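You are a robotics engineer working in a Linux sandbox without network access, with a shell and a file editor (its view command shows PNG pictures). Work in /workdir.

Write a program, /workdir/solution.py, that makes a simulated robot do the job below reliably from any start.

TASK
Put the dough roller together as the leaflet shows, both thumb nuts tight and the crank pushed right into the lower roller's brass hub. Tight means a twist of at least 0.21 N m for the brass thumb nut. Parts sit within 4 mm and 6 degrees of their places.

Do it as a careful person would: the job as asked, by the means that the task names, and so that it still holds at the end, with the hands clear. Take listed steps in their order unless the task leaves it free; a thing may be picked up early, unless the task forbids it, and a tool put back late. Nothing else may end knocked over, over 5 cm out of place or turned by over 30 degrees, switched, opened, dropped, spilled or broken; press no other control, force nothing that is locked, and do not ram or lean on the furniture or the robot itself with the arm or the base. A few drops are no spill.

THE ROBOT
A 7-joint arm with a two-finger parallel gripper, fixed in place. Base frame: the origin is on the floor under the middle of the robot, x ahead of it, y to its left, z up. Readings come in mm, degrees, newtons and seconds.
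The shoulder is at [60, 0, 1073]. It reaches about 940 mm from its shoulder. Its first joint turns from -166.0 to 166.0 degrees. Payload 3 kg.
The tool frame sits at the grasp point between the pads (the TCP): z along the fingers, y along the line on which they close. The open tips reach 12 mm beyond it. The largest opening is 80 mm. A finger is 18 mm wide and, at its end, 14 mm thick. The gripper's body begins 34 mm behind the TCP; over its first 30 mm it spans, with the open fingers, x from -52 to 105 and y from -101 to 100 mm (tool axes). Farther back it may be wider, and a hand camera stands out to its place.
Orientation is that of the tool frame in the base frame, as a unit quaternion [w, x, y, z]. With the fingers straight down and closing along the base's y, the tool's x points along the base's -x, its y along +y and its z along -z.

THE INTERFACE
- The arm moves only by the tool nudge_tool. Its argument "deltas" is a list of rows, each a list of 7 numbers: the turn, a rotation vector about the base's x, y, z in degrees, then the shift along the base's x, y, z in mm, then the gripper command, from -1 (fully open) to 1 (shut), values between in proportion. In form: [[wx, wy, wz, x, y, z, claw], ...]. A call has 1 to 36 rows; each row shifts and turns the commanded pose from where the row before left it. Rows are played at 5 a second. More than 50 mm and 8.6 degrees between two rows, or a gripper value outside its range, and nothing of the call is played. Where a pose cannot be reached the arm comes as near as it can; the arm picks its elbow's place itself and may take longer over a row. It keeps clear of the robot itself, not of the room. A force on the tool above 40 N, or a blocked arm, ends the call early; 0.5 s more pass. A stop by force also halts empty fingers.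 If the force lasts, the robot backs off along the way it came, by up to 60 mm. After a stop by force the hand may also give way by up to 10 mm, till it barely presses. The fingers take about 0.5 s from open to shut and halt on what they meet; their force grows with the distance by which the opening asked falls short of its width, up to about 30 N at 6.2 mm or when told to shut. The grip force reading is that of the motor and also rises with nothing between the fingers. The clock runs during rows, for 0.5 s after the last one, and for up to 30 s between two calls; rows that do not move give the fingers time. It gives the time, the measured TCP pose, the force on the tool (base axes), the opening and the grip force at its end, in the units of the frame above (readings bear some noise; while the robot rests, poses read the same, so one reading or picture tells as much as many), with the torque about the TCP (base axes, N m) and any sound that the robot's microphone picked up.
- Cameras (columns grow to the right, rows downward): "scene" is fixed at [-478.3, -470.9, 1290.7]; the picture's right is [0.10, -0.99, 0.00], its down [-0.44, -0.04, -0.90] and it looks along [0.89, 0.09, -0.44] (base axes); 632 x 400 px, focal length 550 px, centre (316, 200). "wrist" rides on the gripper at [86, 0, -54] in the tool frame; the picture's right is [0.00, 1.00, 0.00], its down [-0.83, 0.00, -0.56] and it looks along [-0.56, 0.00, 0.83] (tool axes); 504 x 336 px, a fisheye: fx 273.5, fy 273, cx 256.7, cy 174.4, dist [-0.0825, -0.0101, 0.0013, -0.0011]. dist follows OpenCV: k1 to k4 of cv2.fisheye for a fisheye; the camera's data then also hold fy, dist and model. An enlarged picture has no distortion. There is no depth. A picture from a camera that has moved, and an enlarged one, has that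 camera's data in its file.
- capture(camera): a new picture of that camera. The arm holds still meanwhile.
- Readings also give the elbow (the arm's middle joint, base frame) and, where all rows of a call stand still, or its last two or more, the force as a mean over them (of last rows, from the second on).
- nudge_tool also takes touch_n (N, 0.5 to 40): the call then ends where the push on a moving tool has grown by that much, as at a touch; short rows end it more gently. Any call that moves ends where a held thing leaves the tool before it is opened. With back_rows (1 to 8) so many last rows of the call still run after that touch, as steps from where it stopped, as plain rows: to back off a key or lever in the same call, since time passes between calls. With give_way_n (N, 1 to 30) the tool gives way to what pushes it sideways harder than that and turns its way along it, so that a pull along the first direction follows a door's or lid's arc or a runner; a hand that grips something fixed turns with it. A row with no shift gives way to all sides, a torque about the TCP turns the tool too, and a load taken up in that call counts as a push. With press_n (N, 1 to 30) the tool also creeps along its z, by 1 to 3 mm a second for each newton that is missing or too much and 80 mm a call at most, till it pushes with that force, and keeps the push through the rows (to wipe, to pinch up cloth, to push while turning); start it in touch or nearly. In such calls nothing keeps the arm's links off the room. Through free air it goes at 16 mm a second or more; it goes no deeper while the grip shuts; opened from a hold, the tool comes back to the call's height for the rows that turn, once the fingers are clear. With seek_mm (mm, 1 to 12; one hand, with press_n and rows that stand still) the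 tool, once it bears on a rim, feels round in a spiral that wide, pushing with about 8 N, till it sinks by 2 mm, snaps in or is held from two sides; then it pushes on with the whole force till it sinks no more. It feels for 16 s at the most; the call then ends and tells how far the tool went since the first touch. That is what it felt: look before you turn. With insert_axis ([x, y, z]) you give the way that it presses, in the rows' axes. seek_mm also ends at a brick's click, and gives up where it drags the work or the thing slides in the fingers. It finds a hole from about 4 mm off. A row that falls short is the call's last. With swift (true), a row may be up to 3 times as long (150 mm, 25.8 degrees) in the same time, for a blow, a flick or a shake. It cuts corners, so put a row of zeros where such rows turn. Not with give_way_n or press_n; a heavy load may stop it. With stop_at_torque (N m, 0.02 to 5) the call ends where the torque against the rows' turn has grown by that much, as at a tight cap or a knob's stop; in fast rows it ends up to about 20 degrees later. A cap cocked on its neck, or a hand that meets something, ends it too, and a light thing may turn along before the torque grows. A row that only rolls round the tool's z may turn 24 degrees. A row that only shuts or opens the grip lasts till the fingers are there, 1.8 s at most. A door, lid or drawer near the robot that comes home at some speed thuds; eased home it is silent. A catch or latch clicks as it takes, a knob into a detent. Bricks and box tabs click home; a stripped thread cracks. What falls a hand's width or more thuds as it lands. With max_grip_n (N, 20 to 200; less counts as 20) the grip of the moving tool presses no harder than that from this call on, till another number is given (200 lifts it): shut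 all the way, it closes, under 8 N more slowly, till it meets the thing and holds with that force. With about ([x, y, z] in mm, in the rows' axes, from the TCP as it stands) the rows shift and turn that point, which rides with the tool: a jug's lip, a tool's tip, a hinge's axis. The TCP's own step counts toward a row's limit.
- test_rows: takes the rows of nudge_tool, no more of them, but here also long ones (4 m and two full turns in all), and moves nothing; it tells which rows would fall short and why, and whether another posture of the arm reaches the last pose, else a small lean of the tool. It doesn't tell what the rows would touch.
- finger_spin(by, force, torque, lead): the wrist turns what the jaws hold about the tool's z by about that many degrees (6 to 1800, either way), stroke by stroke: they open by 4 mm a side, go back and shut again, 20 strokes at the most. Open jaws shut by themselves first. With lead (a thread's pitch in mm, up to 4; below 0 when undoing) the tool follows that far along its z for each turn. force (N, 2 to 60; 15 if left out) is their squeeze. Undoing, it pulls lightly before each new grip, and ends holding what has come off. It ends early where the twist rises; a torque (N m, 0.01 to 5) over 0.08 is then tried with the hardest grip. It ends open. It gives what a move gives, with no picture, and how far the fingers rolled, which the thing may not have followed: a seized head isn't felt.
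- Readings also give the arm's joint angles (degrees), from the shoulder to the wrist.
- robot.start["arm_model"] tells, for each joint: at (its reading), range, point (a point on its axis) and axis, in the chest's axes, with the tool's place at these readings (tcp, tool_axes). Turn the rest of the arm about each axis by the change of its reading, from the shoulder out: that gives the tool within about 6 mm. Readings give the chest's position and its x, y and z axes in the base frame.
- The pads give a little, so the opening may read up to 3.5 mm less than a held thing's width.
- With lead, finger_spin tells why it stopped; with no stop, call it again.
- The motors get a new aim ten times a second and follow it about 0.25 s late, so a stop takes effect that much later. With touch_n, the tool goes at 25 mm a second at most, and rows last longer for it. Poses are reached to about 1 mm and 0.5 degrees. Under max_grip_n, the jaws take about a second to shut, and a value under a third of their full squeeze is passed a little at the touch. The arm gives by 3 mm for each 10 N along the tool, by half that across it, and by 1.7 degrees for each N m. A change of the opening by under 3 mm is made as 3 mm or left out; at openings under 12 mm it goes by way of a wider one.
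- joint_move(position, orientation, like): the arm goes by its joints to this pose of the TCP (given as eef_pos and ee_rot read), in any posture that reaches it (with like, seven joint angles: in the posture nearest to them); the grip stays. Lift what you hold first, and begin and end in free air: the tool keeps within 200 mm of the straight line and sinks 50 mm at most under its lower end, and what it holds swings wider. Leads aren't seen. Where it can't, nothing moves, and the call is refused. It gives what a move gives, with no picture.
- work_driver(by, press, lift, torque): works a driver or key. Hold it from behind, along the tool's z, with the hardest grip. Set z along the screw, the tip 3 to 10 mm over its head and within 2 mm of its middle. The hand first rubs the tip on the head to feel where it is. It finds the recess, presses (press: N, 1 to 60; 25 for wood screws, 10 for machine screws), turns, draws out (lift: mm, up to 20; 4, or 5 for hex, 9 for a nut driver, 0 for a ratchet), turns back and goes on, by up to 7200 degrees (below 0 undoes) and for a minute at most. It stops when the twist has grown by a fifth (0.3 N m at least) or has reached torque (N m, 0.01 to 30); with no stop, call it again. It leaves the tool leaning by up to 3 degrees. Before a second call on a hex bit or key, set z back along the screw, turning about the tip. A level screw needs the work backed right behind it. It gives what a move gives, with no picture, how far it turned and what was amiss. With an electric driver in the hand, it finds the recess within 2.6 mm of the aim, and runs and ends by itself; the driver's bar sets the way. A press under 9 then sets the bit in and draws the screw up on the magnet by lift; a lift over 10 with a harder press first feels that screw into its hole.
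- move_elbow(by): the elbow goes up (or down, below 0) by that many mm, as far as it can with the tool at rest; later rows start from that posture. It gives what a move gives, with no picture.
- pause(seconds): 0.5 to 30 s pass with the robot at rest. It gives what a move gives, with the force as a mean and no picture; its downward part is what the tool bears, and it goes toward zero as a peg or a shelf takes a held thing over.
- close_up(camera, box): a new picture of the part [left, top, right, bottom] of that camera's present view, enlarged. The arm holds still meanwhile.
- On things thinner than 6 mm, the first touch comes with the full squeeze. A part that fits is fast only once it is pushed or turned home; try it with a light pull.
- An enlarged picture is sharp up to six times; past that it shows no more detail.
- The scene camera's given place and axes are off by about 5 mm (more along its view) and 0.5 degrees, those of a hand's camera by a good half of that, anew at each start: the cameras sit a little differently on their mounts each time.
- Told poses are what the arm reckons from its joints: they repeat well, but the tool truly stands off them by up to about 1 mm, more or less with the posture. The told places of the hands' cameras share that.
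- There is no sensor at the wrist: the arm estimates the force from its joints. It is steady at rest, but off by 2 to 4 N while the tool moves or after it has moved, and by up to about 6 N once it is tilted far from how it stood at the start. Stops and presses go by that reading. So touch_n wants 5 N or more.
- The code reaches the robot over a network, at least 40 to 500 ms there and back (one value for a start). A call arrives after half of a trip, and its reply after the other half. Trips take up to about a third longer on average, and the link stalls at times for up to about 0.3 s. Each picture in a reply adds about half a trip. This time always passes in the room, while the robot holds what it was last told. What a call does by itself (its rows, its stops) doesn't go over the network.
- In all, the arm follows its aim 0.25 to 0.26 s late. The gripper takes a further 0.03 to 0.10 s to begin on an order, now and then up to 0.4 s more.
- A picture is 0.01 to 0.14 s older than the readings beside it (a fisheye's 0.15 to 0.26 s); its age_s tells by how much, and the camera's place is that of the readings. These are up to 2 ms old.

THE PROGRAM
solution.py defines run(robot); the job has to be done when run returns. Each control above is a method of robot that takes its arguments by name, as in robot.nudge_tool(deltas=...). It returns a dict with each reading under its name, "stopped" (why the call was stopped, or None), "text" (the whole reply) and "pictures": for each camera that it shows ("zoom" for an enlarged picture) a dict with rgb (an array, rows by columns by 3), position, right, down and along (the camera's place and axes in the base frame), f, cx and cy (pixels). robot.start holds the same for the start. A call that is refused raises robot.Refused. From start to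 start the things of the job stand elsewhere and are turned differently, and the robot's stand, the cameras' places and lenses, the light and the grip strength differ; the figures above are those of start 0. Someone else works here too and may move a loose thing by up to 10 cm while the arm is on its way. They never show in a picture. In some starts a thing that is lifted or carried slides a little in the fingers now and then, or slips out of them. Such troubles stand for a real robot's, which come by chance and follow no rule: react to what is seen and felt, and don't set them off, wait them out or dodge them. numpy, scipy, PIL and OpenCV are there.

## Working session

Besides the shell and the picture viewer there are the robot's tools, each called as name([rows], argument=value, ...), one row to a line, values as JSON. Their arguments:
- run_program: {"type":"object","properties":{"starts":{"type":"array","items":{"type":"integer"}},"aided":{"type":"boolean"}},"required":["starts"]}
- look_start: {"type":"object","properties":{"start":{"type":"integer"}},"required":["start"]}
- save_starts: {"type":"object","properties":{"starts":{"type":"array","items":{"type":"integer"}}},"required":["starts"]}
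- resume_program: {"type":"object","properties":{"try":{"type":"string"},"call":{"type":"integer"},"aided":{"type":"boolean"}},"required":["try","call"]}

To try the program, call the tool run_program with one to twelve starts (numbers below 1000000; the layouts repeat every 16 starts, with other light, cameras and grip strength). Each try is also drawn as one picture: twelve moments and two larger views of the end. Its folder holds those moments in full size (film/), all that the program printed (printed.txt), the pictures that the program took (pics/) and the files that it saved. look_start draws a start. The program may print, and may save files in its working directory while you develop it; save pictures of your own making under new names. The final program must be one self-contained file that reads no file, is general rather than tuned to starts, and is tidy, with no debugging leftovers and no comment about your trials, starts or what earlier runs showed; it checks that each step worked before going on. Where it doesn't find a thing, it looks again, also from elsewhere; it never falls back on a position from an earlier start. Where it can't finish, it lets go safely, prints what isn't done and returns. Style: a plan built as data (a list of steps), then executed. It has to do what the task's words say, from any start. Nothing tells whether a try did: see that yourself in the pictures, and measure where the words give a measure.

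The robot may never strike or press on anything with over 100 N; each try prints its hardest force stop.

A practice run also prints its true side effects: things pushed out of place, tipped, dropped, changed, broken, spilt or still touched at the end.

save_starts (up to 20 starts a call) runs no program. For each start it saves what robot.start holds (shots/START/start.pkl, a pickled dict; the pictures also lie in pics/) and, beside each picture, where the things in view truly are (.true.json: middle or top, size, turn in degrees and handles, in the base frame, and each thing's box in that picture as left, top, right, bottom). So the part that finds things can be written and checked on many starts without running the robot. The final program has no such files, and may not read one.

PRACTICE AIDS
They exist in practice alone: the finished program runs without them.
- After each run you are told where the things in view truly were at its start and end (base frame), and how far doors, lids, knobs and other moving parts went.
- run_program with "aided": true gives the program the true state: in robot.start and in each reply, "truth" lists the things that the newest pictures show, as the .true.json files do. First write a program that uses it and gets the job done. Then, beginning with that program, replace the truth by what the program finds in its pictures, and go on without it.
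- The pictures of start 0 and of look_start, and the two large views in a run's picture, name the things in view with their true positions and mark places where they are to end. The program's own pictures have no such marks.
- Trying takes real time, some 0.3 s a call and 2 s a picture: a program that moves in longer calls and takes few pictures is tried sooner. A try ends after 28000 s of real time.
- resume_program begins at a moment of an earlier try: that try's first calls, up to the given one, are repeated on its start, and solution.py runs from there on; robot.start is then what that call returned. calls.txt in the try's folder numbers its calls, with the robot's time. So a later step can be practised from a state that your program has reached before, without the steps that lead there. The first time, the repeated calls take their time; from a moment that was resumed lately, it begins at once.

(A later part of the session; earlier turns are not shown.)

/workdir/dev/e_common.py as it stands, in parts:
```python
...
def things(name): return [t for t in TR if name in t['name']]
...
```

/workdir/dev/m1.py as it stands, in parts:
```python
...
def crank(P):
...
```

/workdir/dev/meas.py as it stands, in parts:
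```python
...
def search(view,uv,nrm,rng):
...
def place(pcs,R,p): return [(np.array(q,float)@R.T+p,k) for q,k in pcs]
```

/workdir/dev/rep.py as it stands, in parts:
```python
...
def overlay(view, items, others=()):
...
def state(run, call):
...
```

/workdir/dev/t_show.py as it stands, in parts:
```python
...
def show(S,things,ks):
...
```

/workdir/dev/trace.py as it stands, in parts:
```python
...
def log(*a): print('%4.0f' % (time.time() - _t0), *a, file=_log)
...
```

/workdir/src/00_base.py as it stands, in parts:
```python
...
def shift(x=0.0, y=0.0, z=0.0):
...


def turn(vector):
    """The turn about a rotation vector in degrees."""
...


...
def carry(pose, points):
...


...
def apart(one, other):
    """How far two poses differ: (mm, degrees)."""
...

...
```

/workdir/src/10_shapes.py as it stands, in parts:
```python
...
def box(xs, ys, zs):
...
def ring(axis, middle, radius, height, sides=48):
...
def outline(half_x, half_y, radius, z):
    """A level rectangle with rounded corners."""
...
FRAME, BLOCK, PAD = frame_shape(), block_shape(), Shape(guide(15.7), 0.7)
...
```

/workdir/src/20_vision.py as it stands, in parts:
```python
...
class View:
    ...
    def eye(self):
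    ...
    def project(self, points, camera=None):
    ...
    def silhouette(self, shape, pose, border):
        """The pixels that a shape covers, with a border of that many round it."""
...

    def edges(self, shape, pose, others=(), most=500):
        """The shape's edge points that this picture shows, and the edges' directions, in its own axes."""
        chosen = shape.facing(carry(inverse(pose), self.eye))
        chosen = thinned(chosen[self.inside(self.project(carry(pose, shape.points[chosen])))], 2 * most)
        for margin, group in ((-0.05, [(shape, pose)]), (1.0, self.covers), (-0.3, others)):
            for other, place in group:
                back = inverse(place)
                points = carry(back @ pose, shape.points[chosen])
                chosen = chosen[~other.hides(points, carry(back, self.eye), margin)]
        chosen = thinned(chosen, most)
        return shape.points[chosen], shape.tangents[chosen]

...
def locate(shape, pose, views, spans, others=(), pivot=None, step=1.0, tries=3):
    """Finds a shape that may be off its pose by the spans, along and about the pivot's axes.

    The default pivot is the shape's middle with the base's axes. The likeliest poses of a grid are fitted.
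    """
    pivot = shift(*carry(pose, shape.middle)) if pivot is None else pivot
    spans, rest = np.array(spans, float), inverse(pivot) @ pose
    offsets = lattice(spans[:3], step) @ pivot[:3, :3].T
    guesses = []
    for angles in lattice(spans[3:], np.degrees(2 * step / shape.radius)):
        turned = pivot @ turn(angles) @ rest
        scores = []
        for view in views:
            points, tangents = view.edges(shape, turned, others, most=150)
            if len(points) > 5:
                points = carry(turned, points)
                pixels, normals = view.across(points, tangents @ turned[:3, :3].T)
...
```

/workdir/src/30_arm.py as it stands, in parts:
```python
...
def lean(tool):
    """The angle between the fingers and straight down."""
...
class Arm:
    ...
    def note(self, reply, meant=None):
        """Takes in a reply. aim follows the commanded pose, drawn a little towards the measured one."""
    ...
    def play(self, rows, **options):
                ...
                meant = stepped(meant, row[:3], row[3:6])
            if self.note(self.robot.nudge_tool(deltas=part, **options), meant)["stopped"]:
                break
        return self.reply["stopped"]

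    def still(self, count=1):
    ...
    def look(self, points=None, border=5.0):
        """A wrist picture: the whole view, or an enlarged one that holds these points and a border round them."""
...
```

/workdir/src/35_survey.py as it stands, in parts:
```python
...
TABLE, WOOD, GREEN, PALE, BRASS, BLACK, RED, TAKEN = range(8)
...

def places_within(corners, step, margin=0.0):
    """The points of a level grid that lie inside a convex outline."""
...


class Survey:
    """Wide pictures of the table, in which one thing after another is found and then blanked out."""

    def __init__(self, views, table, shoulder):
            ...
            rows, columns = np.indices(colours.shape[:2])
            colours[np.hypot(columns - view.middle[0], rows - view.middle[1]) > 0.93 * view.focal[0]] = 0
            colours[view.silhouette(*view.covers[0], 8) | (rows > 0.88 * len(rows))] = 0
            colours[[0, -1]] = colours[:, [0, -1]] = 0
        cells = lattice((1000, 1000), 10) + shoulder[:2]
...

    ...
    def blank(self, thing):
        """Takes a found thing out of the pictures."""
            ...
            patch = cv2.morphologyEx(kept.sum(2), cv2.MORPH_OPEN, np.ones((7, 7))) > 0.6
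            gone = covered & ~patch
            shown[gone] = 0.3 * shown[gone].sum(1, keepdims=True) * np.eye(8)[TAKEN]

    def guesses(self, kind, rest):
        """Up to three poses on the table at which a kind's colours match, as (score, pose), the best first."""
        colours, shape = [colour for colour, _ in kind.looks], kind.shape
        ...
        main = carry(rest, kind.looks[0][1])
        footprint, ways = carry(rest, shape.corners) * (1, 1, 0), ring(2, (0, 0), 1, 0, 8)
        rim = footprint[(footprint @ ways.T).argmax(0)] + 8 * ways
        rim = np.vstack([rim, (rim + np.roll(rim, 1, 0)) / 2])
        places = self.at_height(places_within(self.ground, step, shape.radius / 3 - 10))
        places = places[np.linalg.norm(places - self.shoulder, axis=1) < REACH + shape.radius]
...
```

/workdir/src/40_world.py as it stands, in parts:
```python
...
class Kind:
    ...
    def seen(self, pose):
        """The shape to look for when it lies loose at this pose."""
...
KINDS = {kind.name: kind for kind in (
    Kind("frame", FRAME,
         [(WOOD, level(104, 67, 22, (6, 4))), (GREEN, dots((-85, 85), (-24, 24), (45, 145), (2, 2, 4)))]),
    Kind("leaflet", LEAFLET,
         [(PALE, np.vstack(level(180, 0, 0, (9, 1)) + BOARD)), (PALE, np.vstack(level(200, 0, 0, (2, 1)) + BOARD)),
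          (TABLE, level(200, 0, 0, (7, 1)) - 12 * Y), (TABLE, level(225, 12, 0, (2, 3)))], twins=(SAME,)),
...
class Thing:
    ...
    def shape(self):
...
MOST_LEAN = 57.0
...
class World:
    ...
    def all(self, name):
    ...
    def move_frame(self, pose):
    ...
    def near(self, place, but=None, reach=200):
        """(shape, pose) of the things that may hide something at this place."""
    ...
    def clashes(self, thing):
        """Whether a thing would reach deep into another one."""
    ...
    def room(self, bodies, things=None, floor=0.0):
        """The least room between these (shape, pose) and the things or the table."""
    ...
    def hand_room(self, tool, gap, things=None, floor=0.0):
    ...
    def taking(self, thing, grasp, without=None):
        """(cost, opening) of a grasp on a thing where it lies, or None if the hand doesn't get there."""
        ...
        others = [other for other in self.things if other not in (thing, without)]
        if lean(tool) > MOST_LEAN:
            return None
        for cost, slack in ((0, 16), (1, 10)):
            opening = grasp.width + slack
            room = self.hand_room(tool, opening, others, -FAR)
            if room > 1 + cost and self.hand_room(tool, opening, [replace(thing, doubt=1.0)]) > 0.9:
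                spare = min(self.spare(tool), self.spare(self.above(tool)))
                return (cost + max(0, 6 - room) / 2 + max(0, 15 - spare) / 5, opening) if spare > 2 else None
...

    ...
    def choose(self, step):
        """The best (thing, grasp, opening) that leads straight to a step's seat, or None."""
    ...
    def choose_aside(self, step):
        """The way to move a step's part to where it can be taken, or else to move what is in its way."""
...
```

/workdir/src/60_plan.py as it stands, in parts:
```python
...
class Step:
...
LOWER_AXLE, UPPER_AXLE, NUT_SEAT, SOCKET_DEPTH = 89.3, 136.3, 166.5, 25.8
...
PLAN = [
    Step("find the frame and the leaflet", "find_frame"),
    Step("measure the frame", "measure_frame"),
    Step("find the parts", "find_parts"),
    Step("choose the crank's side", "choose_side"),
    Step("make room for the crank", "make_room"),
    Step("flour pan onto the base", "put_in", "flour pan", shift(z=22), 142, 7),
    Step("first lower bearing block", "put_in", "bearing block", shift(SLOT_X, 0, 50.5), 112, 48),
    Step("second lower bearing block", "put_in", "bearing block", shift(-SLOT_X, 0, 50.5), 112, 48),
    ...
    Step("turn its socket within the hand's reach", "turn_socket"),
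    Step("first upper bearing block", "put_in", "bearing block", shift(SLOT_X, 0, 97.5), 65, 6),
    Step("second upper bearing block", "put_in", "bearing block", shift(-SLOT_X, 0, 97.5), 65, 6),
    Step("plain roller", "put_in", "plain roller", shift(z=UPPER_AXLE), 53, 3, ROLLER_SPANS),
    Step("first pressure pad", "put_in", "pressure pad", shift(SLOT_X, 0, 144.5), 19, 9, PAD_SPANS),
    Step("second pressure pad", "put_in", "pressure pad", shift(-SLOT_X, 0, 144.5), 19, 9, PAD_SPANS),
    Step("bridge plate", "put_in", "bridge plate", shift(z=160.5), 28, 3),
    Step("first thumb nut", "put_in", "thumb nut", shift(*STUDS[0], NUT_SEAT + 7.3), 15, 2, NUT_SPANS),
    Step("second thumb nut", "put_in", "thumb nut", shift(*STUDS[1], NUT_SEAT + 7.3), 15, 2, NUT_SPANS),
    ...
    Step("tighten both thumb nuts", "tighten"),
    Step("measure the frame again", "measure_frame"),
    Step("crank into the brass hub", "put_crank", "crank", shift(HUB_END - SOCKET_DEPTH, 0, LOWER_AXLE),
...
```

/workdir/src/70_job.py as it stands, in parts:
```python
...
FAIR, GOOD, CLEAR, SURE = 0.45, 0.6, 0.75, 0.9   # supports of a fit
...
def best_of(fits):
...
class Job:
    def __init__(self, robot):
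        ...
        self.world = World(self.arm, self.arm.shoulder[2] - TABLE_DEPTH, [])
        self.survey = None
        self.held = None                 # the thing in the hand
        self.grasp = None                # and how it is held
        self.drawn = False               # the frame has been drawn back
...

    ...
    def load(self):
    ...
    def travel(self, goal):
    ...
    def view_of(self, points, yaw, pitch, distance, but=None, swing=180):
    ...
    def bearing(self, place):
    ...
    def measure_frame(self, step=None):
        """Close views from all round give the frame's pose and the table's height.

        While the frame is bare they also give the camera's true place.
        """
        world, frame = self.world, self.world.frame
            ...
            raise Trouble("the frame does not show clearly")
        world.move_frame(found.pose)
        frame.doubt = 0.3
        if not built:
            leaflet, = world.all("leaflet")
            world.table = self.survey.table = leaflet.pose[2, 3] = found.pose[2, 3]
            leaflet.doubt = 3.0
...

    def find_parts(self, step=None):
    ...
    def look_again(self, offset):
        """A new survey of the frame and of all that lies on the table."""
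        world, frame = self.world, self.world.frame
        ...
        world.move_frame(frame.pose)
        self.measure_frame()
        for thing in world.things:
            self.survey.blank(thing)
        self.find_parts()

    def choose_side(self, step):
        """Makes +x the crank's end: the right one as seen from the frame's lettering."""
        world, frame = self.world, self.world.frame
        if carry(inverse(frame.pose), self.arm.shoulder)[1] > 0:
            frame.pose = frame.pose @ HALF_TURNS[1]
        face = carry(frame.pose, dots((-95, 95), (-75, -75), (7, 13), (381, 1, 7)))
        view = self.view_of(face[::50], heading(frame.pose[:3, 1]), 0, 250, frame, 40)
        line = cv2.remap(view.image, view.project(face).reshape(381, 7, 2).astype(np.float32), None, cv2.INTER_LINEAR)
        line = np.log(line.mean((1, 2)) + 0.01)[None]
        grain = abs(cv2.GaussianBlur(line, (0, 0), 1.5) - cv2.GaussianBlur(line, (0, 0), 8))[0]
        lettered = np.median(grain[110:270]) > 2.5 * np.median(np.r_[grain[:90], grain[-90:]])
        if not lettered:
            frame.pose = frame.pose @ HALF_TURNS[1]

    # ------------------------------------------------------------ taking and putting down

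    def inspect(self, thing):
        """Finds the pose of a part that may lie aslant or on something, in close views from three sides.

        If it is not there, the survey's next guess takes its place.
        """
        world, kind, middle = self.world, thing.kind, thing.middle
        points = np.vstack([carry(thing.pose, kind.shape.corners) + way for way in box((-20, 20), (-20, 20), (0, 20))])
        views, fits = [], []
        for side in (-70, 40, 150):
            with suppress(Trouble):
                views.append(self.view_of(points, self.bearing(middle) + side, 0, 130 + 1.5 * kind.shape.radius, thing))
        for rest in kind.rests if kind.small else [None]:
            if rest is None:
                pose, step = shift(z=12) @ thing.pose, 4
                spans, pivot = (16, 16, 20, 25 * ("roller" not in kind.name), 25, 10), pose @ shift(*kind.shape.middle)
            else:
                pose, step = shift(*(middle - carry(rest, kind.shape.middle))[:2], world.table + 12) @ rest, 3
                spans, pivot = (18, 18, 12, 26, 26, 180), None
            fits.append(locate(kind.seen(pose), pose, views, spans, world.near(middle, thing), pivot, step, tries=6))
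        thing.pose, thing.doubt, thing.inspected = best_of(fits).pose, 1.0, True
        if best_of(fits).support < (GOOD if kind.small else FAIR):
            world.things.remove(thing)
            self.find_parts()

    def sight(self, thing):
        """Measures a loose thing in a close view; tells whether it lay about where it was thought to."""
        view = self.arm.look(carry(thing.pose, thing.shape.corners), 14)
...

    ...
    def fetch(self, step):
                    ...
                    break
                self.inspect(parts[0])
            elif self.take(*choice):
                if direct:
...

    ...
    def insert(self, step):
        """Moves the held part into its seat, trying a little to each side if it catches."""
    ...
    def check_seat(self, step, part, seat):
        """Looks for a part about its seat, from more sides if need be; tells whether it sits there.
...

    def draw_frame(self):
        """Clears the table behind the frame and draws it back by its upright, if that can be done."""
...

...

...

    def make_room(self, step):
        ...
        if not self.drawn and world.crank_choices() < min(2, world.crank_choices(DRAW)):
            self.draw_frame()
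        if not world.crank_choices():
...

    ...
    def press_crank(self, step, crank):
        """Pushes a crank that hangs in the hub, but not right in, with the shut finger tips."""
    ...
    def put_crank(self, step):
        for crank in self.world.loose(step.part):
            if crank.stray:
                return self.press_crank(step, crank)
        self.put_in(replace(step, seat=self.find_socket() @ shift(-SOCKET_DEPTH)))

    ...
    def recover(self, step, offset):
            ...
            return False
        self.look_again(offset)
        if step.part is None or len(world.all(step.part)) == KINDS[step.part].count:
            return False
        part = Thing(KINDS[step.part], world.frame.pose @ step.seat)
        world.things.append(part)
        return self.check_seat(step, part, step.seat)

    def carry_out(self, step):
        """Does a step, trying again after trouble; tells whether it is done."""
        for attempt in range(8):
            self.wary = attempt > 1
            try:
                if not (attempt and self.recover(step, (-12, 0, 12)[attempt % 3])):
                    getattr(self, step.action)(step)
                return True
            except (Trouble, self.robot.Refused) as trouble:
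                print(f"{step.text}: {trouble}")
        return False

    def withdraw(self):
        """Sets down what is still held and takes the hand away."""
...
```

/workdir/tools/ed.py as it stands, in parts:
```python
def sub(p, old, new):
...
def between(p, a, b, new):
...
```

View /tmp/m.jpg

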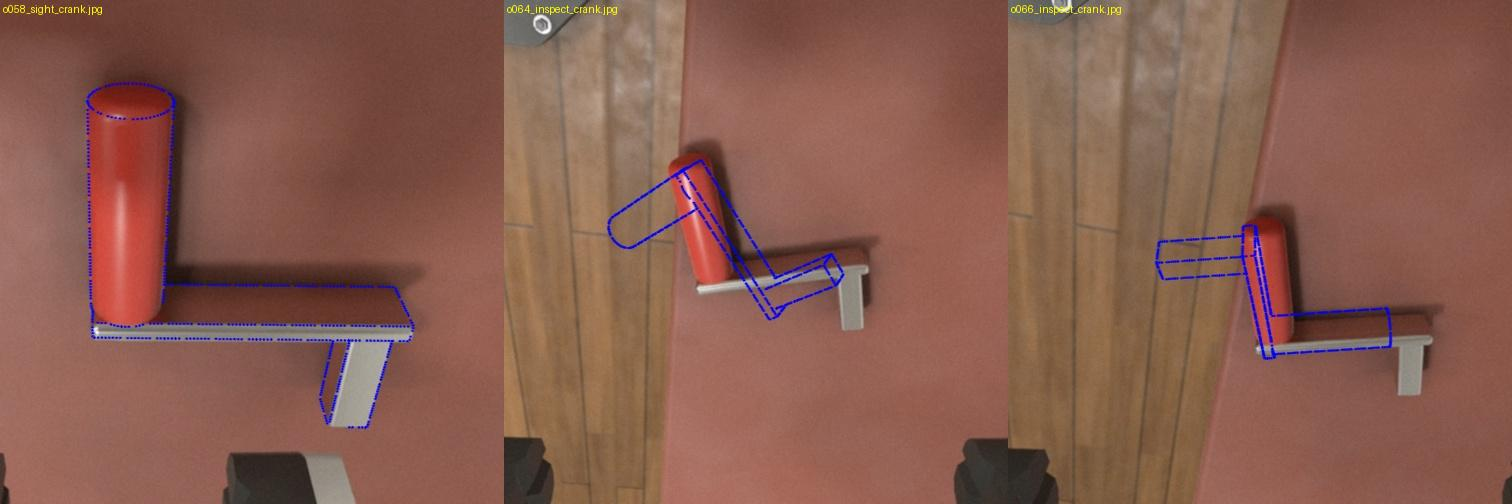

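View /workdir/runs/043_start128/film.png

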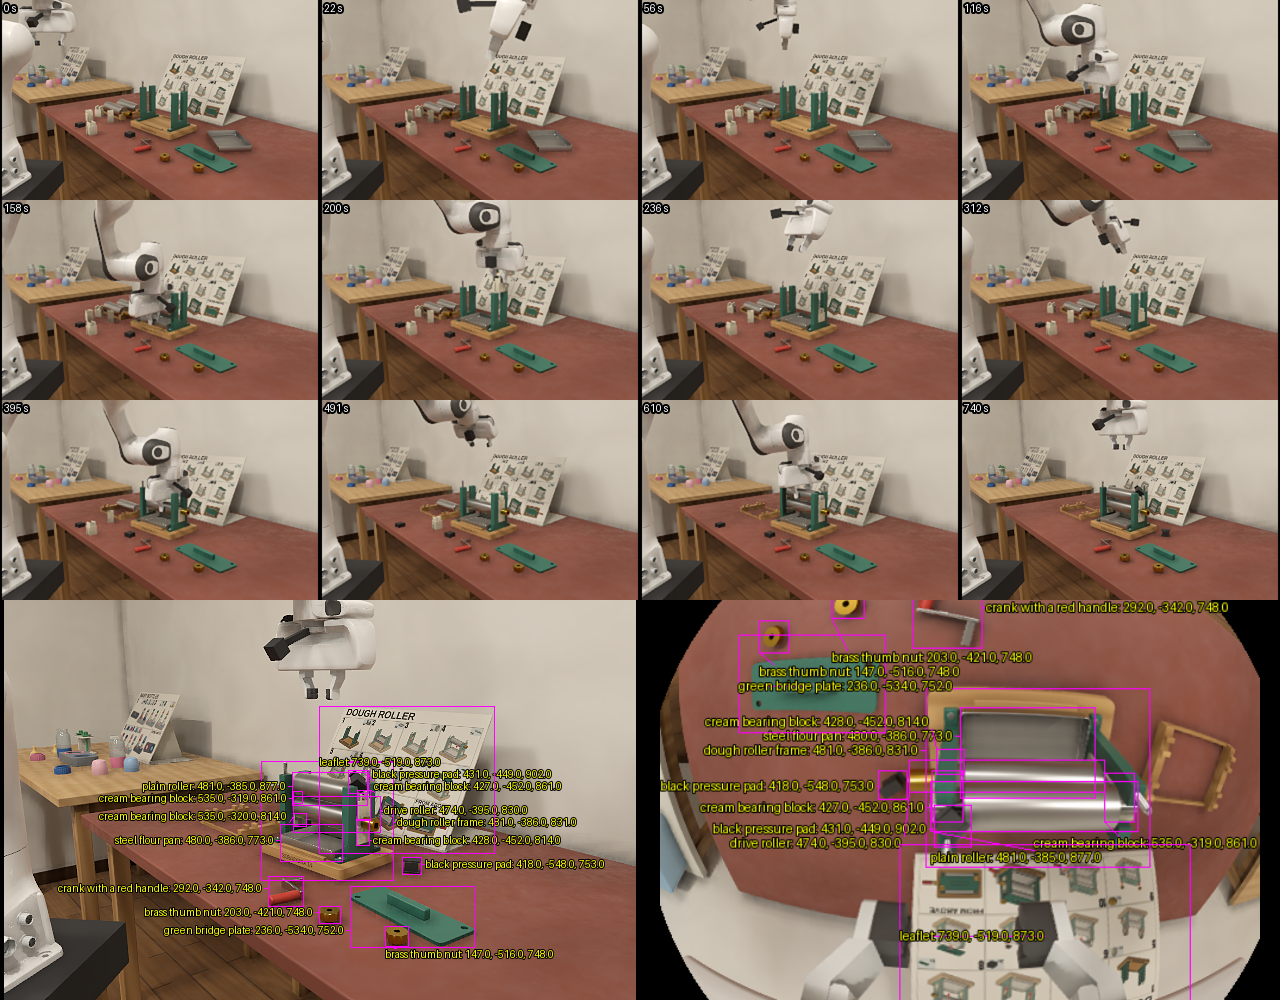

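```bash
cd /workdir && cat dev/drop.py dev/short2.py; cat > /tmp/slips.py <<'E'
import glob,re,pickle,numpy as np,os
for f in sorted(glob.glob('/workdir/runs/0[2-4]*/log.txt')):
    L=open(f).read().split('\n'); d=os.path.dirname(f)
    if any('DROP' in l for l in L): continue
    took=None; st=None
    for i,l in enumerate(L):
        m=re.search(r'STEP #(\d+)',l)
        if m: st=m.group(1)
        m=re.search(r'take ([a-z ]+) \[(.*?)\]',l)
        if m: took=(m.group(1),np.array(m.group(2).split(),float))
        if 'slipped' in l and 'TROUBLE' in l:
            m=re.search(r'\[(-?[\d.]+), (-?[\d.]+), (-?[\d.]+)\] F',L[i-1])
            try:
                s=pickle.load(open(f'{d}/state{st}.pkl','rb')); fr=[t for t in s['things'] if t[0]=='frame'][0][1]
            except Exception as e: continue
            if m:
                p=np.array(m.groups(),float); q=np.linalg.inv(fr)@np.r_[p,1]
                print(os.path.basename(d),took[0],l.split()[3],'from pick %.0f'%np.linalg.norm((p-took[1])[:2]),'in frame',q[:3].round())
            else: print(os.path.basename(d),took[0],l.split()[3],'(no stop)')
E
python3 /tmp/slips.py
```

```text
# ======== forced drops (development only) ========
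import os, random
_rng = random.Random(int(os.getcwd().split('start')[-1]) if 'start' in os.getcwd() else 0)
_drop = dict(left=4, count=None, truth={})
_play, _take0 = Arm.play, Job.take
def _take(self, thing, grasp, opening):
    _drop['count'] = _rng.choice([_rng.randint(2, 6), _rng.randint(6, 26)]) if _drop['left'] and _rng.random() < 0.27 else None
    return _take0(self, thing, grasp, opening)
Job.take = _take
def _play2(self, rows, **options):
    job = _job[0]
    if job.held and _drop['count'] is not None and not options:
        if _drop['count'] < len(rows):
            k = _drop['count']; _drop['count'] = None; _drop['left'] -= 1
            rows = [list(r) for r in rows[:k + 6]] + self.still(max(0, k + 7 - len(rows)))
            for r in rows[k:k + 2]: r[6] = float(1 - 2 * (job.grasp.width + 14) / OPEN)
            at = self.aim[:3, 3] + np.sum([r[3:6] for r in rows[:k + 1]], axis=0)
            log('  FORCED DROP', job.held.kind.name, 'row', k, 'at', at, 'in frame', carry(inverse(job.world.frame.pose), at))
            _drop['kind'] = job.held.kind.name
            _play(self, rows); _play(self, self.still(3)); return self.reply['stopped']
        _drop['count'] -= len(rows)
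    return _play(self, rows, **options)
Arm.play = _play2
_look0 = Arm.look
def _look(self, *a, **k):
    return _look0(self, *a, **k)
_get0 = Spy.__getattr__
def _get(s, name):
    call = _get0(s, name)
    def call2(**kw):
        r = call(**kw)
        for t in r.get('truth') or []: _drop['truth'][t['name'], tuple(np.round(t['centre'], -0))] = t
        return r
    return call2
Spy.__getattr__ = _get
def _after(job, r, *a):
    for (name, _), t in _drop['truth'].items():
        if _drop.get('kind', '?') in name: log('  TRUTH', name, t['centre'], t.get('size'), t.get('yaw'))
    pickle.dump(dict(mend=job.arm.mend, table=job.world.table, ground=job.world.ground, claw=job.arm.claw, step='', things=[(t.kind.name, t.pose, t.doubt, t.seat) for t in job.world.things]), open('state%d.pkl' % job.robot.calls, 'wb'))
    log('  surveyed #%d' % job.robot.calls)
_wrap('look_again', lambda j, *a: _drop['truth'].clear(), _after)
PLAN[:] = [s for s in PLAN if s.action not in ('tighten', 'run_down')]
021_start19 drive roller take from pick 12 in frame [288. -15.  81.]
021_start19 bearing block put_down from pick 409 in frame [290. 136. 120.]
021_start19 bearing block insert from pick 211 in frame [119.  54. 249.]
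023_start50 bearing block take (no stop)
023_start50 bearing block insert from pick 325 in frame [216.  16. 249.]
024_start77 pressure pad insert from pick 301 in frame [ 87. -43. 229.]
024_start79 thumb nut take from pick 1 in frame [208. 242.  77.]
024_start79 thumb nut take from pick 1 in frame [212. 245.  54.]
041_start114 thumb nut insert from pick 252 in frame [172.  -5.  83.]
043_start126 bearing block take from pick 1 in frame [-126. -200.   96.]
043_start126 bearing block put_down from pick 251 in frame [ 100. -309.  113.]
043_start126 bearing block put_down from pick 65 in frame [ 130. -338.   94.]
043_start128 bearing block insert from pick 139 in frame [-118.  -93.  248.]
043_start128 pressure pad insert from pick 398 in frame [ 85.  -0. 228.]
043_start130 bearing block insert from pick 41 in frame [-114.  105.  201.]
043_start130 bearing block take from pick 1 in frame [-114.  107.   90.]
043_start130 thumb nut insert from pick 68 in frame [375.  55.  82.]
043_start132 thumb nut insert from pick 105 in frame [276. -55.  82.]
043_start132 crank take (no stop)
043_start133 thumb nut take from pick 0 in frame [395. -16.  80.]
043_start133 crank take from pick 27 in frame [  82. -172.   79.]
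043_start134 plain roller insert from pick 44 in frame [152. 174.  92.]
043_start134 pressure pad put_down from pick 9 in frame [ 36. 132. 125.]
```

```bash
cd /workdir && cat > /tmp/t128.py <<'E'
import sys,time; sys.path.insert(0,'/workdir/dev')
from rep import *
run='043_start128'
d=load(run,32)
print([v.file for v in d['views']],[v.size for v in d['views']])
ims=[v.rgb[...,::-1] for v in d['views']]
h=max(i.shape[0] for i in ims); w=max(i.shape[1] for i in ims)
ims=[np.pad(i,((0,h-i.shape[0]),(0,w-i.shape[1]),(0,0))) for i in ims]
cv2.imwrite('/tmp/m.jpg',np.vstack([np.hstack(ims[:2]),np.hstack(ims[2:])]))
E
python3 /tmp/t128.py
```

```text
['/workdir/runs/043_start128/pics/348_zoom.png', '/workdir/runs/043_start128/pics/350_zoom.png', '/workdir/runs/043_start128/pics/352_zoom.png', '/workdir/runs/043_start128/pics/354_zoom.png'] [array([504, 504]), array([504, 504]), array([504, 504]), array([504, 504])]
```

View /tmp/m.jpg

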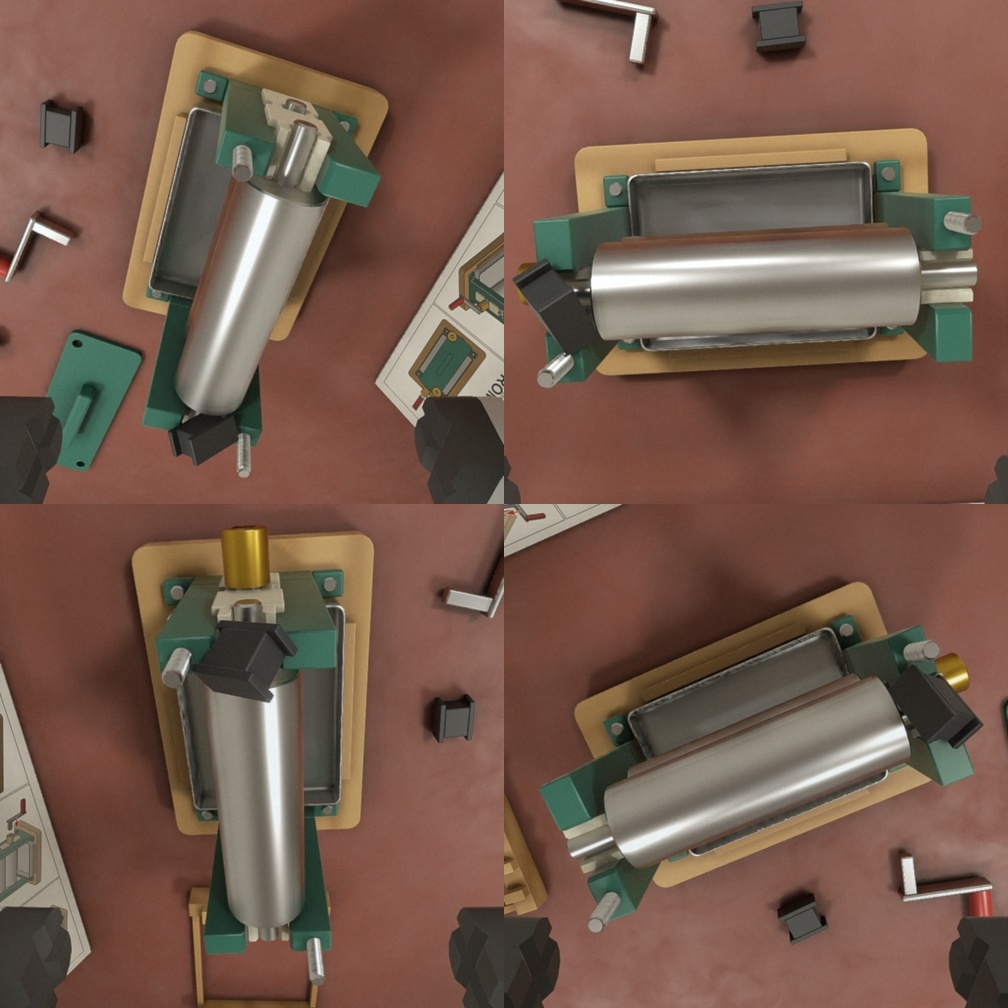

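```bash
cd /workdir && cat > /tmp/t_same.py <<'E'
import sys,time; sys.path.insert(0,'/workdir/dev')
from rep import *
for d in sorted(glob.glob('/workdir/runs/04[13]_*')):
    fs=sorted(glob.glob(d+'/o*_measure_frame_frame.jpg'))
    T=[pickle.load(open(f.split('_measure')[0]+'.pkl','rb'))[7] for f in fs]
    T[0]=[T[0][k] for k in (0,1,3,5)]
    print(os.path.basename(d),[os.path.basename(f)[1:4] for f in fs])
    for a,b in zip(T,T[1:]):
        if len(b)==6: b=[b[k] for k in (0,1,3,5)]
        if len(a)==6: a=[a[k] for k in (0,1,3,5)]
        print('    ',['%.1f/%.1f'%apart(x,y) for x,y in zip(a,b)])
E
python3 /tmp/t_same.py
```

```text
041_start114 ['001', '034', '039', '055']
     ['1.6/0.2', '0.6/0.3', '50.7/20.0', '0.5/0.3']
     ['0.5/0.3', '1.0/0.1', '1.1/0.3', '0.9/0.4']
     ['0.5/0.2', '0.7/0.1', '0.8/0.5', '0.6/0.2']
041_start117 ['001', '034', '038', '042', '046', '050', '054', '058']
     ['47.5/19.5', '67.1/12.2', '3.1/0.6', '3.4/0.5']
     ['0.4/0.3', '0.7/0.2', '1.7/0.5', '1.1/0.2']
     ['1.1/0.3', '0.6/0.2', '0.8/0.3', '0.4/0.2']
     ['0.7/0.3', '0.4/0.3', '0.6/0.3', '0.8/0.4']
     ['0.5/0.3', '1.0/0.2', '0.7/0.3', '1.2/0.3']
     ['0.5/0.4', '0.7/0.3', '0.9/0.2', '0.7/0.3']
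     ['0.7/0.5', '1.5/0.3', '0.7/0.4', '0.9/0.1']
041_start118 ['001', '067']
     ['2.9/0.2', '3.8/0.3', '53.1/19.9', '60.0/12.2']
041_start121 ['001', '056']
     ['6.5/0.5', '4.5/0.4', '4.5/0.4', '5.3/0.6']
041_start122 ['001', '056']
     ['51.5/20.1', '1.4/0.3', '1.8/0.4', '123.7/24.1']
041_start123 ['001', '003', '059']
     ['38.2/0.8', '36.7/0.6', '34.9/0.3', '35.1/0.8']
     ['49.4/19.7', '1.5/0.3', '0.5/0.1', '16.7/20.2']
041_start125 ['001', '059']
     ['53.2/19.9', '1.4/0.3', '1.9/0.2', '16.7/20.0']
041_start139 ['001', '003', '061']
     ['36.3/0.8', '33.5/0.6', '31.5/0.6', '33.7/0.9']
     ['51.6/20.1', '0.8/0.4', '1.6/0.5', '17.1/19.8']
043_start126 ['001', '007', '017', '032', '034', '041', '084']
     ['2.5/0.2', '2.8/0.4', '4.5/0.5', '3.5/0.4']
     ['0.3/0.1', '0.7/0.3', '0.9/0.3', '0.4/0.4']
     ['0.5/0.3', '0.3/0.2', '63.1/12.2', '1.0/0.4']
     ['1.1/0.3', '0.5/0.2', '0.5/0.3', '0.3/0.3']
     ['0.7/0.2', '0.8/0.3', '1.2/0.4', '0.7/0.2']
     ['1.5/0.5', '1.1/0.5', '75.3/23.4', '63.7/12.1']
043_start127 ['001', '056']
     ['3.5/0.4', '2.7/0.2', '53.8/19.9', '60.6/11.8']
043_start128 ['001', '013', '024', '032']
     ['2.8/0.6', '1.7/0.4', '2.1/0.2', '4.0/0.2']
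     ['1.0/0.4', '38.1/20.1', '1.1/0.3', '1.3/0.4']
     ['0.9/0.4', '72.0/23.1', '50.2/20.0', '1.2/0.3']
043_start129 ['001', '004', '058']
     ['3.9/0.7', '3.1/0.7', '3.3/0.2', '4.8/0.6']
     ['51.7/20.2', '1.5/0.2', '0.9/0.5', '1.8/0.1']
043_start130 ['001', '015', '023', '025', '049', '069']
     ['5.4/0.3', '4.9/0.1', '6.5/0.2', '5.3/0.4']
     ['0.9/0.3', '0.9/0.2', '1.4/0.4', '0.8/0.3']
     ['1.0/0.3', '0.8/0.4', '1.9/0.5', '1.7/0.5']
     ['0.5/0.3', '1.4/0.6', '52.9/20.1', '1.2/0.6']
     ['1.1/0.4', '0.5/0.4', '0.5/0.4', '1.5/0.5']
043_start131 ['001', '055']
     ['2.9/0.4', '3.3/0.2', '2.8/0.3', '3.7/0.4']
043_start132 ['001', '033', '038', '057', '059', '063', '065', '067', '071', '073', '075']
     ['2.3/0.1', '3.2/0.5', '50.8/19.8', '3.6/0.2']
     ['0.8/0.3', '1.2/0.3', '51.1/20.1', '0.9/0.0']
     ['0.4/0.4', '1.5/0.2', '1.0/0.2', '0.4/0.3']
     ['0.7/0.4', '0.7/0.3', '1.3/0.4', '0.8/0.4']
     ['0.5/0.2', '0.9/0.5', '0.4/0.3', '1.5/0.2']
     ['1.8/0.4', '2.1/0.3', '1.0/0.5', '2.3/0.3']
     ['0.9/0.4', '0.9/0.2', '1.1/0.5', '1.5/0.6']
     ['1.0/0.3', '1.5/0.7', '1.0/0.2', '1.0/0.4']
     ['1.2/0.3', '1.0/0.4', '1.3/0.1', '0.9/0.2']
     ['0.9/0.4', '1.5/0.3', '49.7/19.8', '1.0/0.3']
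043_start133 ['001', '039', '060', '062']
     ['2.5/0.2', '2.2/0.5', '61.9/12.0', '2.2/0.3']
     ['2.3/0.4', '0.7/0.4', '1.5/0.2', '2.0/0.1']
     ['2.1/0.3', '1.9/0.2', '1.7/0.2', '1.9/0.3']
043_start134 ['001', '029', '040', '070']
     ['101.8/39.8', '3.5/0.3', '100.8/40.5', '3.0/0.3']
     ['51.4/20.1', '1.5/0.4', '49.6/19.9', '0.6/0.2']
     ['101.6/39.8', '0.4/0.2', '99.9/40.0', '62.4/12.0']
043_start135 ['001', '055']
     ['4.9/0.4', '4.1/0.6', '51.8/20.1', '4.0/0.1']
043_start136 ['001', '033', '056']
     ['2.2/0.6', '2.8/0.4', '3.3/0.3', '3.5/0.2']
     ['1.0/0.4', '0.8/0.4', '0.6/0.4', '0.9/0.3']
043_start137 ['001', '013', '057']
     ['1.4/0.4', '1.3/0.4', '0.6/0.5', '1.3/0.4']
     ['1.3/0.4', '2.1/0.5', '1.1/0.5', '2.1/0.4']
```

```bash
cd /workdir && rm -rf src_bak5 && cp -r src src_bak5 && PYTHONPATH=tools python3 - <<'E'
from ed import *
p='src/30_arm.py'
sub(p,'''            if self.note(self.robot.nudge_tool(deltas=part, **options), meant)["stopped"]:
                break
        return self.reply["stopped"]
''','''            if stopped := self.note(self.robot.nudge_tool(deltas=part, **options), meant)["stopped"]:
                return stopped
        return None
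''')
p='src/20_vision.py'
sub(p,'''        turned = pivot @ turn(angles) @ rest
''','''        turned = pivot @ turn(angles * (X + Y)) @ turn(angles * Z) @ rest
''')
sub(p,'''    def edges(self, shape, pose, others=(), most=500):''','''    def changes(self, earlier, marks):
        """The pixels that differ from an earlier picture from the same place; marks are points that both show."""
        warp = cv2.findHomography(earlier.project(marks), self.project(marks))[0]
        before = cv2.warpPerspective(earlier.image, warp, self.size.tolist(), borderValue=(np.nan,) * 3)
        patch = np.ones((5, 5))
        excess = np.maximum(self.image - cv2.dilate(before, patch), cv2.erode(before, patch) - self.image)
        changed = (excess.max(2) > 0.035) & np.isfinite(before[..., 0])
        return cv2.morphologyEx(changed.astype(np.uint8), cv2.MORPH_OPEN, patch) > 0

    def edges(self, shape, pose, others=(), most=500):''')
p='src/35_survey.py'
sub(p,'''            colours[np.hypot(columns - view.middle[0], rows - view.middle[1]) > 0.93 * view.focal[0]] = 0
            colours[view.silhouette(*view.covers[0], 8) | (rows > 0.88 * len(rows))] = 0
''','''            if view.dist is not None:
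                rim = np.hypot(columns - view.middle[0], rows - view.middle[1]) > 0.93 * view.focal[0]
                colours[rim | (rows > 0.88 * len(rows))] = 0
            colours[view.silhouette(*view.covers[0], 8)] = 0
''')
sub(p,'''            gone = covered & ~patch
            shown[gone] = 0.3 * shown[gone].sum(1, keepdims=True) * np.eye(8)[TAKEN]
''','''            take_out(shown, covered & ~patch)

    def keep_changes(self, earlier, marks):
        """Takes all out of the pictures that looks as it did in these earlier ones."""
        for view, old, shown in zip(self.views, earlier, self.colours):
            take_out(shown, ~view.changes(old, marks))
''')
sub(p,'''def places_within(corners''','''def take_out(colours, pixels):
    colours[pixels] = 0.3 * colours[pixels].sum(1, keepdims=True) * np.eye(8)[TAKEN]


def places_within(corners''')
sub(p,'''        footprint, ways = carry(rest, shape.corners) * (1, 1, 0), ring(2, (0, 0), 1, 0, 8)
''','''        footprint, ways = carry(rest, shape.corners), ring(2, (0, 0), 1, 0, 8)
        footprint[:, 2] = footprint[:, 2].min()
''')
sub(p,'''places_within(self.ground, step, shape.radius / 3 - 10))''','''places_within(self.ground, step, -20 if kind.grasps else shape.radius / 3 - 10))''')
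sub(p,'''"""Wide pictures of the table, in which''','''"""Pictures of the table, in which''')
sub(p,'''"""Up to three poses on the table at which a kind's colours match''','''"""Up to three poses, in this rest, at which a kind's colours match''')

p='src/40_world.py'
sub(p,'''        if lean(tool) > MOST_LEAN:
            return None
        for cost, slack in''','''        if lean(tool) > MOST_LEAN:
            return None
        for lift in (shift(z=z) for z in range(10, 170, 15) if thing.stray):
            load = self.room([(thing.shape, lift @ thing.pose)], others)
            if min(self.hand_room(lift @ tool, grasp.width + 10, others), load + 2) < 0:
                return None
        for cost, slack in''')

p='src/70_job.py'
sub(p,'''        self.survey = None
''','''        self.survey = None
        self.portraits = []              # pictures of the frame with no stray part on it
''')
sub(p,'''        world.move_frame(found.pose)
        frame.doubt = 0.3
''','''        world.move_frame(found.pose)
        frame.doubt = 0.3
        if step:
            self.portraits = views
''')
sub(p,'''        While the frame is bare they also give the camera's true place.
''','''        While the frame is bare they also give the camera's true place. Those taken for a step are kept.
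''')
sub(p,'''        """A new survey of the frame and of all that lies on the table."""''','''        """New pictures of the table and of the frame. All that lies loose has to be found anew."""''')
sub(p,'''            self.survey.blank(thing)
        self.find_parts()

''','''            self.survey.blank(thing)

    def fallen(self, kind):
        """The likeliest poses on or by the frame at which a kind's colours show that its portraits don't have."""
        world, frame, views, poses = self.world, self.world.frame.pose, [], []
        marks = carry(frame, FRAME.corners)
        for portrait in self.portraits:
            self.travel(portrait.tool)
            views.append(self.arm.look(marks))
        survey = Survey(views, world.table, self.arm.shoulder)
        survey.ground = carry(frame, outline(125, 90, 30, 0))[:, :2]
        survey.keep_changes(self.portraits, marks)
        for thing in world.built:
            if thing.kind.small:
                survey.blank(thing)
        guesses = chain(*(survey.guesses(kind, shift(z=z) @ kind.rests[0]) for z in range(0, 190, 8)))
        for _, pose in sorted(guesses, key=lambda pair: -pair[0]):
            if -14 < world.room([(kind.shape, pose)]) < 14 and all(apart(pose, other)[0] > 25 for other in poses):
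                poses.append(pose)
        return poses[:3]

''')
between(p,'''    def inspect(self, thing):''','''    def sight(self, thing):''','''    def inspect(self, thing):
        """Finds the pose of a part that may lie aslant or on something, in close views from three sides.

        Tells whether it is there; if not, it is forgotten.
        """
        world, kind, middle = self.world, thing.kind, thing.middle
        points = np.vstack([carry(thing.pose, kind.shape.corners) + way for way in box((-20, 20), (-20, 20), (0, 20))])
        views, fits, rise = [], [], 0 if thing.stray else 12
        for side in (-70, 40, 150):
            with suppress(Trouble):
                views.append(self.view_of(points, self.bearing(middle) + side, 0, 130 + 1.5 * kind.shape.radius, thing))
        for rest in kind.rests if kind.small else [None]:
            if rest is None:
                pose, step = shift(z=rise) @ thing.pose, 4
                spans, pivot = (16, 16, 20, 25 * ("roller" not in kind.name), 25, 10), pose @ shift(*kind.shape.middle)
            else:
                x, y, z = middle - carry(rest, kind.shape.middle)
                pose, step = shift(x, y, z if thing.stray else world.table + rise) @ rest, 3
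                spans, pivot = (15, 15, 15, 48, 48, 180) if thing.stray else (18, 18, 12, 26, 26, 180), None
            fits.append(locate(kind.seen(pose), pose, views, spans, world.near(middle, thing), pivot, step, tries=6))
        thing.pose, thing.doubt, thing.inspected = best_of(fits).pose, 1.0, True
        if best_of(fits).support < (GOOD if kind.small else FAIR) or world.clashes(thing):
            world.things.remove(thing)
        return thing in world.things

''')
sub(p,'''                self.inspect(parts[0])
            elif''','''                if not self.inspect(parts[0]):
                    self.find_parts()
            elif''')
sub(p,'''    def draw_frame(self):''','''    def draw_frame(self, step):''')
sub(p,'''mm=6)
            self.measure_frame()''','''mm=6)
            self.measure_frame(step)''')
sub(p,'''            self.draw_frame()''','''            self.draw_frame(step)''')
sub(p,'''            if crank.stray:
                return self.press_crank(step, crank)''','''            if crank.stray and apart(crank.pose, self.world.frame.pose @ step.seat)[0] < SOCKET_DEPTH:
                return self.press_crank(step, crank)''')
between(p,'''        self.look_again(offset)
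        if step.part is None or''','''    def carry_out(self, step):''','''        self.look_again(offset)
        kind, seated = KINDS.get(step.part), False
        poses = self.fallen(kind) if kind else []
        if not poses:
            self.find_parts()
        if kind and len(world.all(kind.name)) < kind.count:
            part = Thing(kind, world.frame.pose @ step.seat)
            world.things.append(part)
            seated = self.check_seat(step, part, step.seat)
            for pose in poses:
                if part not in world.things:
                    part = Thing(kind, pose, stray=True)
                    world.things.append(part)
                    self.inspect(part)
            if part in world.things:
                self.survey.blank(part)
            self.find_parts()
        return seated

''')
p='src/60_plan.py'
sub(p,'''    Step("first lower bearing block"''','''    Step("look at the frame with the pan", "measure_frame"),
    Step("first lower bearing block"''')
sub(p,'''    Step("first upper bearing block"''','''    Step("look at the frame with one roller", "measure_frame"),
    Step("first upper bearing block"''')
sub(p,'''    Step("first pressure pad"''','''    Step("look at the frame with both rollers", "measure_frame"),
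    Step("first pressure pad"''')
sub(p,'''    Step("first thumb nut"''','''    Step("look at the frame with the plate", "measure_frame"),
    Step("first thumb nut"''')
sub(p,'''Step("measure the frame again", "measure_frame")''','''Step("look at the frame with the nuts", "measure_frame")''')
E
cat tools/ed.py; cat dev/off.py | head -60; ls dev
```

```text
def sub(p, old, new):
    s=open(p).read(); assert s.count(old)==1, (p, s.count(old), old); open(p,'w').write(s.replace(old,new))
def between(p, a, b, new):
    s=open(p).read(); assert s.count(a)==1, (p, s.count(a), a); i=s.index(a); j=s.index(b,i); open(p,'w').write(s[:i]+new+s[j:])
import sys; sys.path.insert(0,'/workdir')
import json, glob, pickle, time
from solution import *
np.set_printoptions(precision=1, suppress=True, linewidth=200)
NAMES={'dough roller frame':'frame','steel flour pan':'flour pan','cream bearing block':'bearing block','black pressure pad':'pressure pad','green bridge plate':'bridge plate','crank with a red handle':'crank','brass thumb nut':'thumb nut','wooden roller cradle':'cradle'}
OFF={'drive roller':shift(-12.5,0,27.7),'plain roller':shift(0,0,27.7),'crank':shift(-42,-27,8),'leaflet':shift(0,-96.5,0)}
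def true_things(T):
    out=[]
    for t in T:
        n=NAMES.get(t['name'],t['name'])
        if n in KINDS: out.append(Thing(KINDS[n], shift(*t['centre'][:2],740)@turn(t['yaw']*Z)@OFF.get(n,SAME), {'frame':.3,'leaflet':3}.get(n,3)))
    return out
def truth(s):
    T=json.load(open(glob.glob(f'/workdir/runs/00[89]_start{s}')[0]+'/truth.json'))
    for f in glob.glob(f'/workdir/shots/{s}/pics/*.true.json'):
        d=json.load(open(f)); d=d if isinstance(d,list) else d.get('things',[])
        for t in d:
            if not any(u['name']==t['name'] and np.linalg.norm(np.subtract(u['centre'],t['centre']))<5 for u in T): T.append(t)
    return T
class Fake:
    def __init__(s,n): s.start=pickle.load(open(f'/workdir/shots/{n}/start.pkl','rb'))
def world(s):
    return World(Arm(Fake(s)),740,true_things(truth(s)))
_w=world
def world(s):
    w=_w(s)
    if not w.all('leaflet'):
        x,y,yaw={6:(624.8,620.4,-43.2),10:(563.9,724.7,-45.8),14:(482.1,670.2,-46)}[s]
        w.things.append(Thing(KINDS['leaflet'],shift(x,y,740)@turn(yaw*Z),3))
    w.ground=carry(w.all('leaflet')[0].pose,box((-520,520),(-420,150),(0,)))[:,:2]; return w
col.pkl
data.py
dbg.py
drop.py
e1.py
e2.py
e3.py
e4.py
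e5.py
e_common.py
g1.py
leaf.py
m1.py
m2.py
meas.py
off.py
press1.py
rep.py
resume.py
s1.py
short.py
short2.py
t11.py
t_77.py
t_82.py
t_89.py
t_89b.py
t_col.py
t_crank.py
t_d2.py
t_diag.py
t_far.py
t_find.py
t_find2.py
t_frame.py
t_map.py
t_moved.py
t_pan.py
t_pan2.py
t_plan.py
t_rol.py
t_rol2.py
t_rol3.py
t_route.py
t_s2.py
t_show.py
t_side.py
t_side2.py
t_side3.py
t_sock.py
t_speed.py
t_sweep.py
t_topple.py
trace.py
twist.py
twist2.py
x0.py
```

```bash
cd /workdir && cat > /tmp/t128b.py <<'E'
import sys,time; sys.path.insert(0,'/workdir/dev')
from rep import *
run='043_start128'
d=load(run,32); w=state(run,272); w.move_frame(d['found'])
views=d['views']; kind=KINDS['pressure pad']; middle=np.array([431+5,-449-6,902+4.])
fits=[]
for rest in kind.rests:
    t=time.time()
    pose=shift(*(middle-carry(rest,kind.shape.middle)))@rest
    f=locate(kind.seen(pose),pose,views[1:],(15,15,15,48,48,180),w.near(middle),None,3,tries=6); fits.append(f)
    print(f.support,f.count,carry(f.pose,PAD.middle),f.pose[2,:3],time.time()-t)
f=best_of(fits)
cv2.imwrite('/tmp/m.jpg',np.hstack([overlay(v,[(PAD,f.pose)],w.near(middle)) for v in views[1:]]))
w.things=[t for t in w.things if not(t.kind is kind and t.middle[1]>-100)]
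th=Thing(kind,f.pose,1.0,stray=True,inspected=True); w.things.append(th)
print('clash',w.clashes(th),w.room([(PAD,th.pose)],[t for t in w.things if t is not th]))
step=next(s for s in PLAN if s.text=='first pressure pad')
t=time.time(); print(w.choose(step),time.time()-t)
for g in kind.ways_aside:
    r=w.taking(th,g)
    if r: print(g.cost,g.width,round(lean(th.pose@g.pose)),r)
t=time.time(); c=w.choose_aside(step); print(c and (c[1].cost,c[2]),time.time()-t)
E
python3 /tmp/t128b.py
```

```text
0.41469488 992 [ 424.3 -448.9  897.7] [-0.3 -0.8  0.6] 12.33044171333313
0.7455948 1146 [ 427.6 -450.8  902.6] [-0.6 -0.7  0.4] 11.598885297775269
0.7492026 1146 [ 427.6 -450.8  902.6] [-0.6  0.7 -0.4] 11.992123365402222
clash False -0.6051179585031357
None 0.000438690185546875
16.083333333333336 15.700000000000003 30 (np.float64(3.3609841071498625), np.float64(31.700000000000003))
(np.float64(16.083333333333336), np.float64(31.700000000000003)) 0.41944384574890137
```

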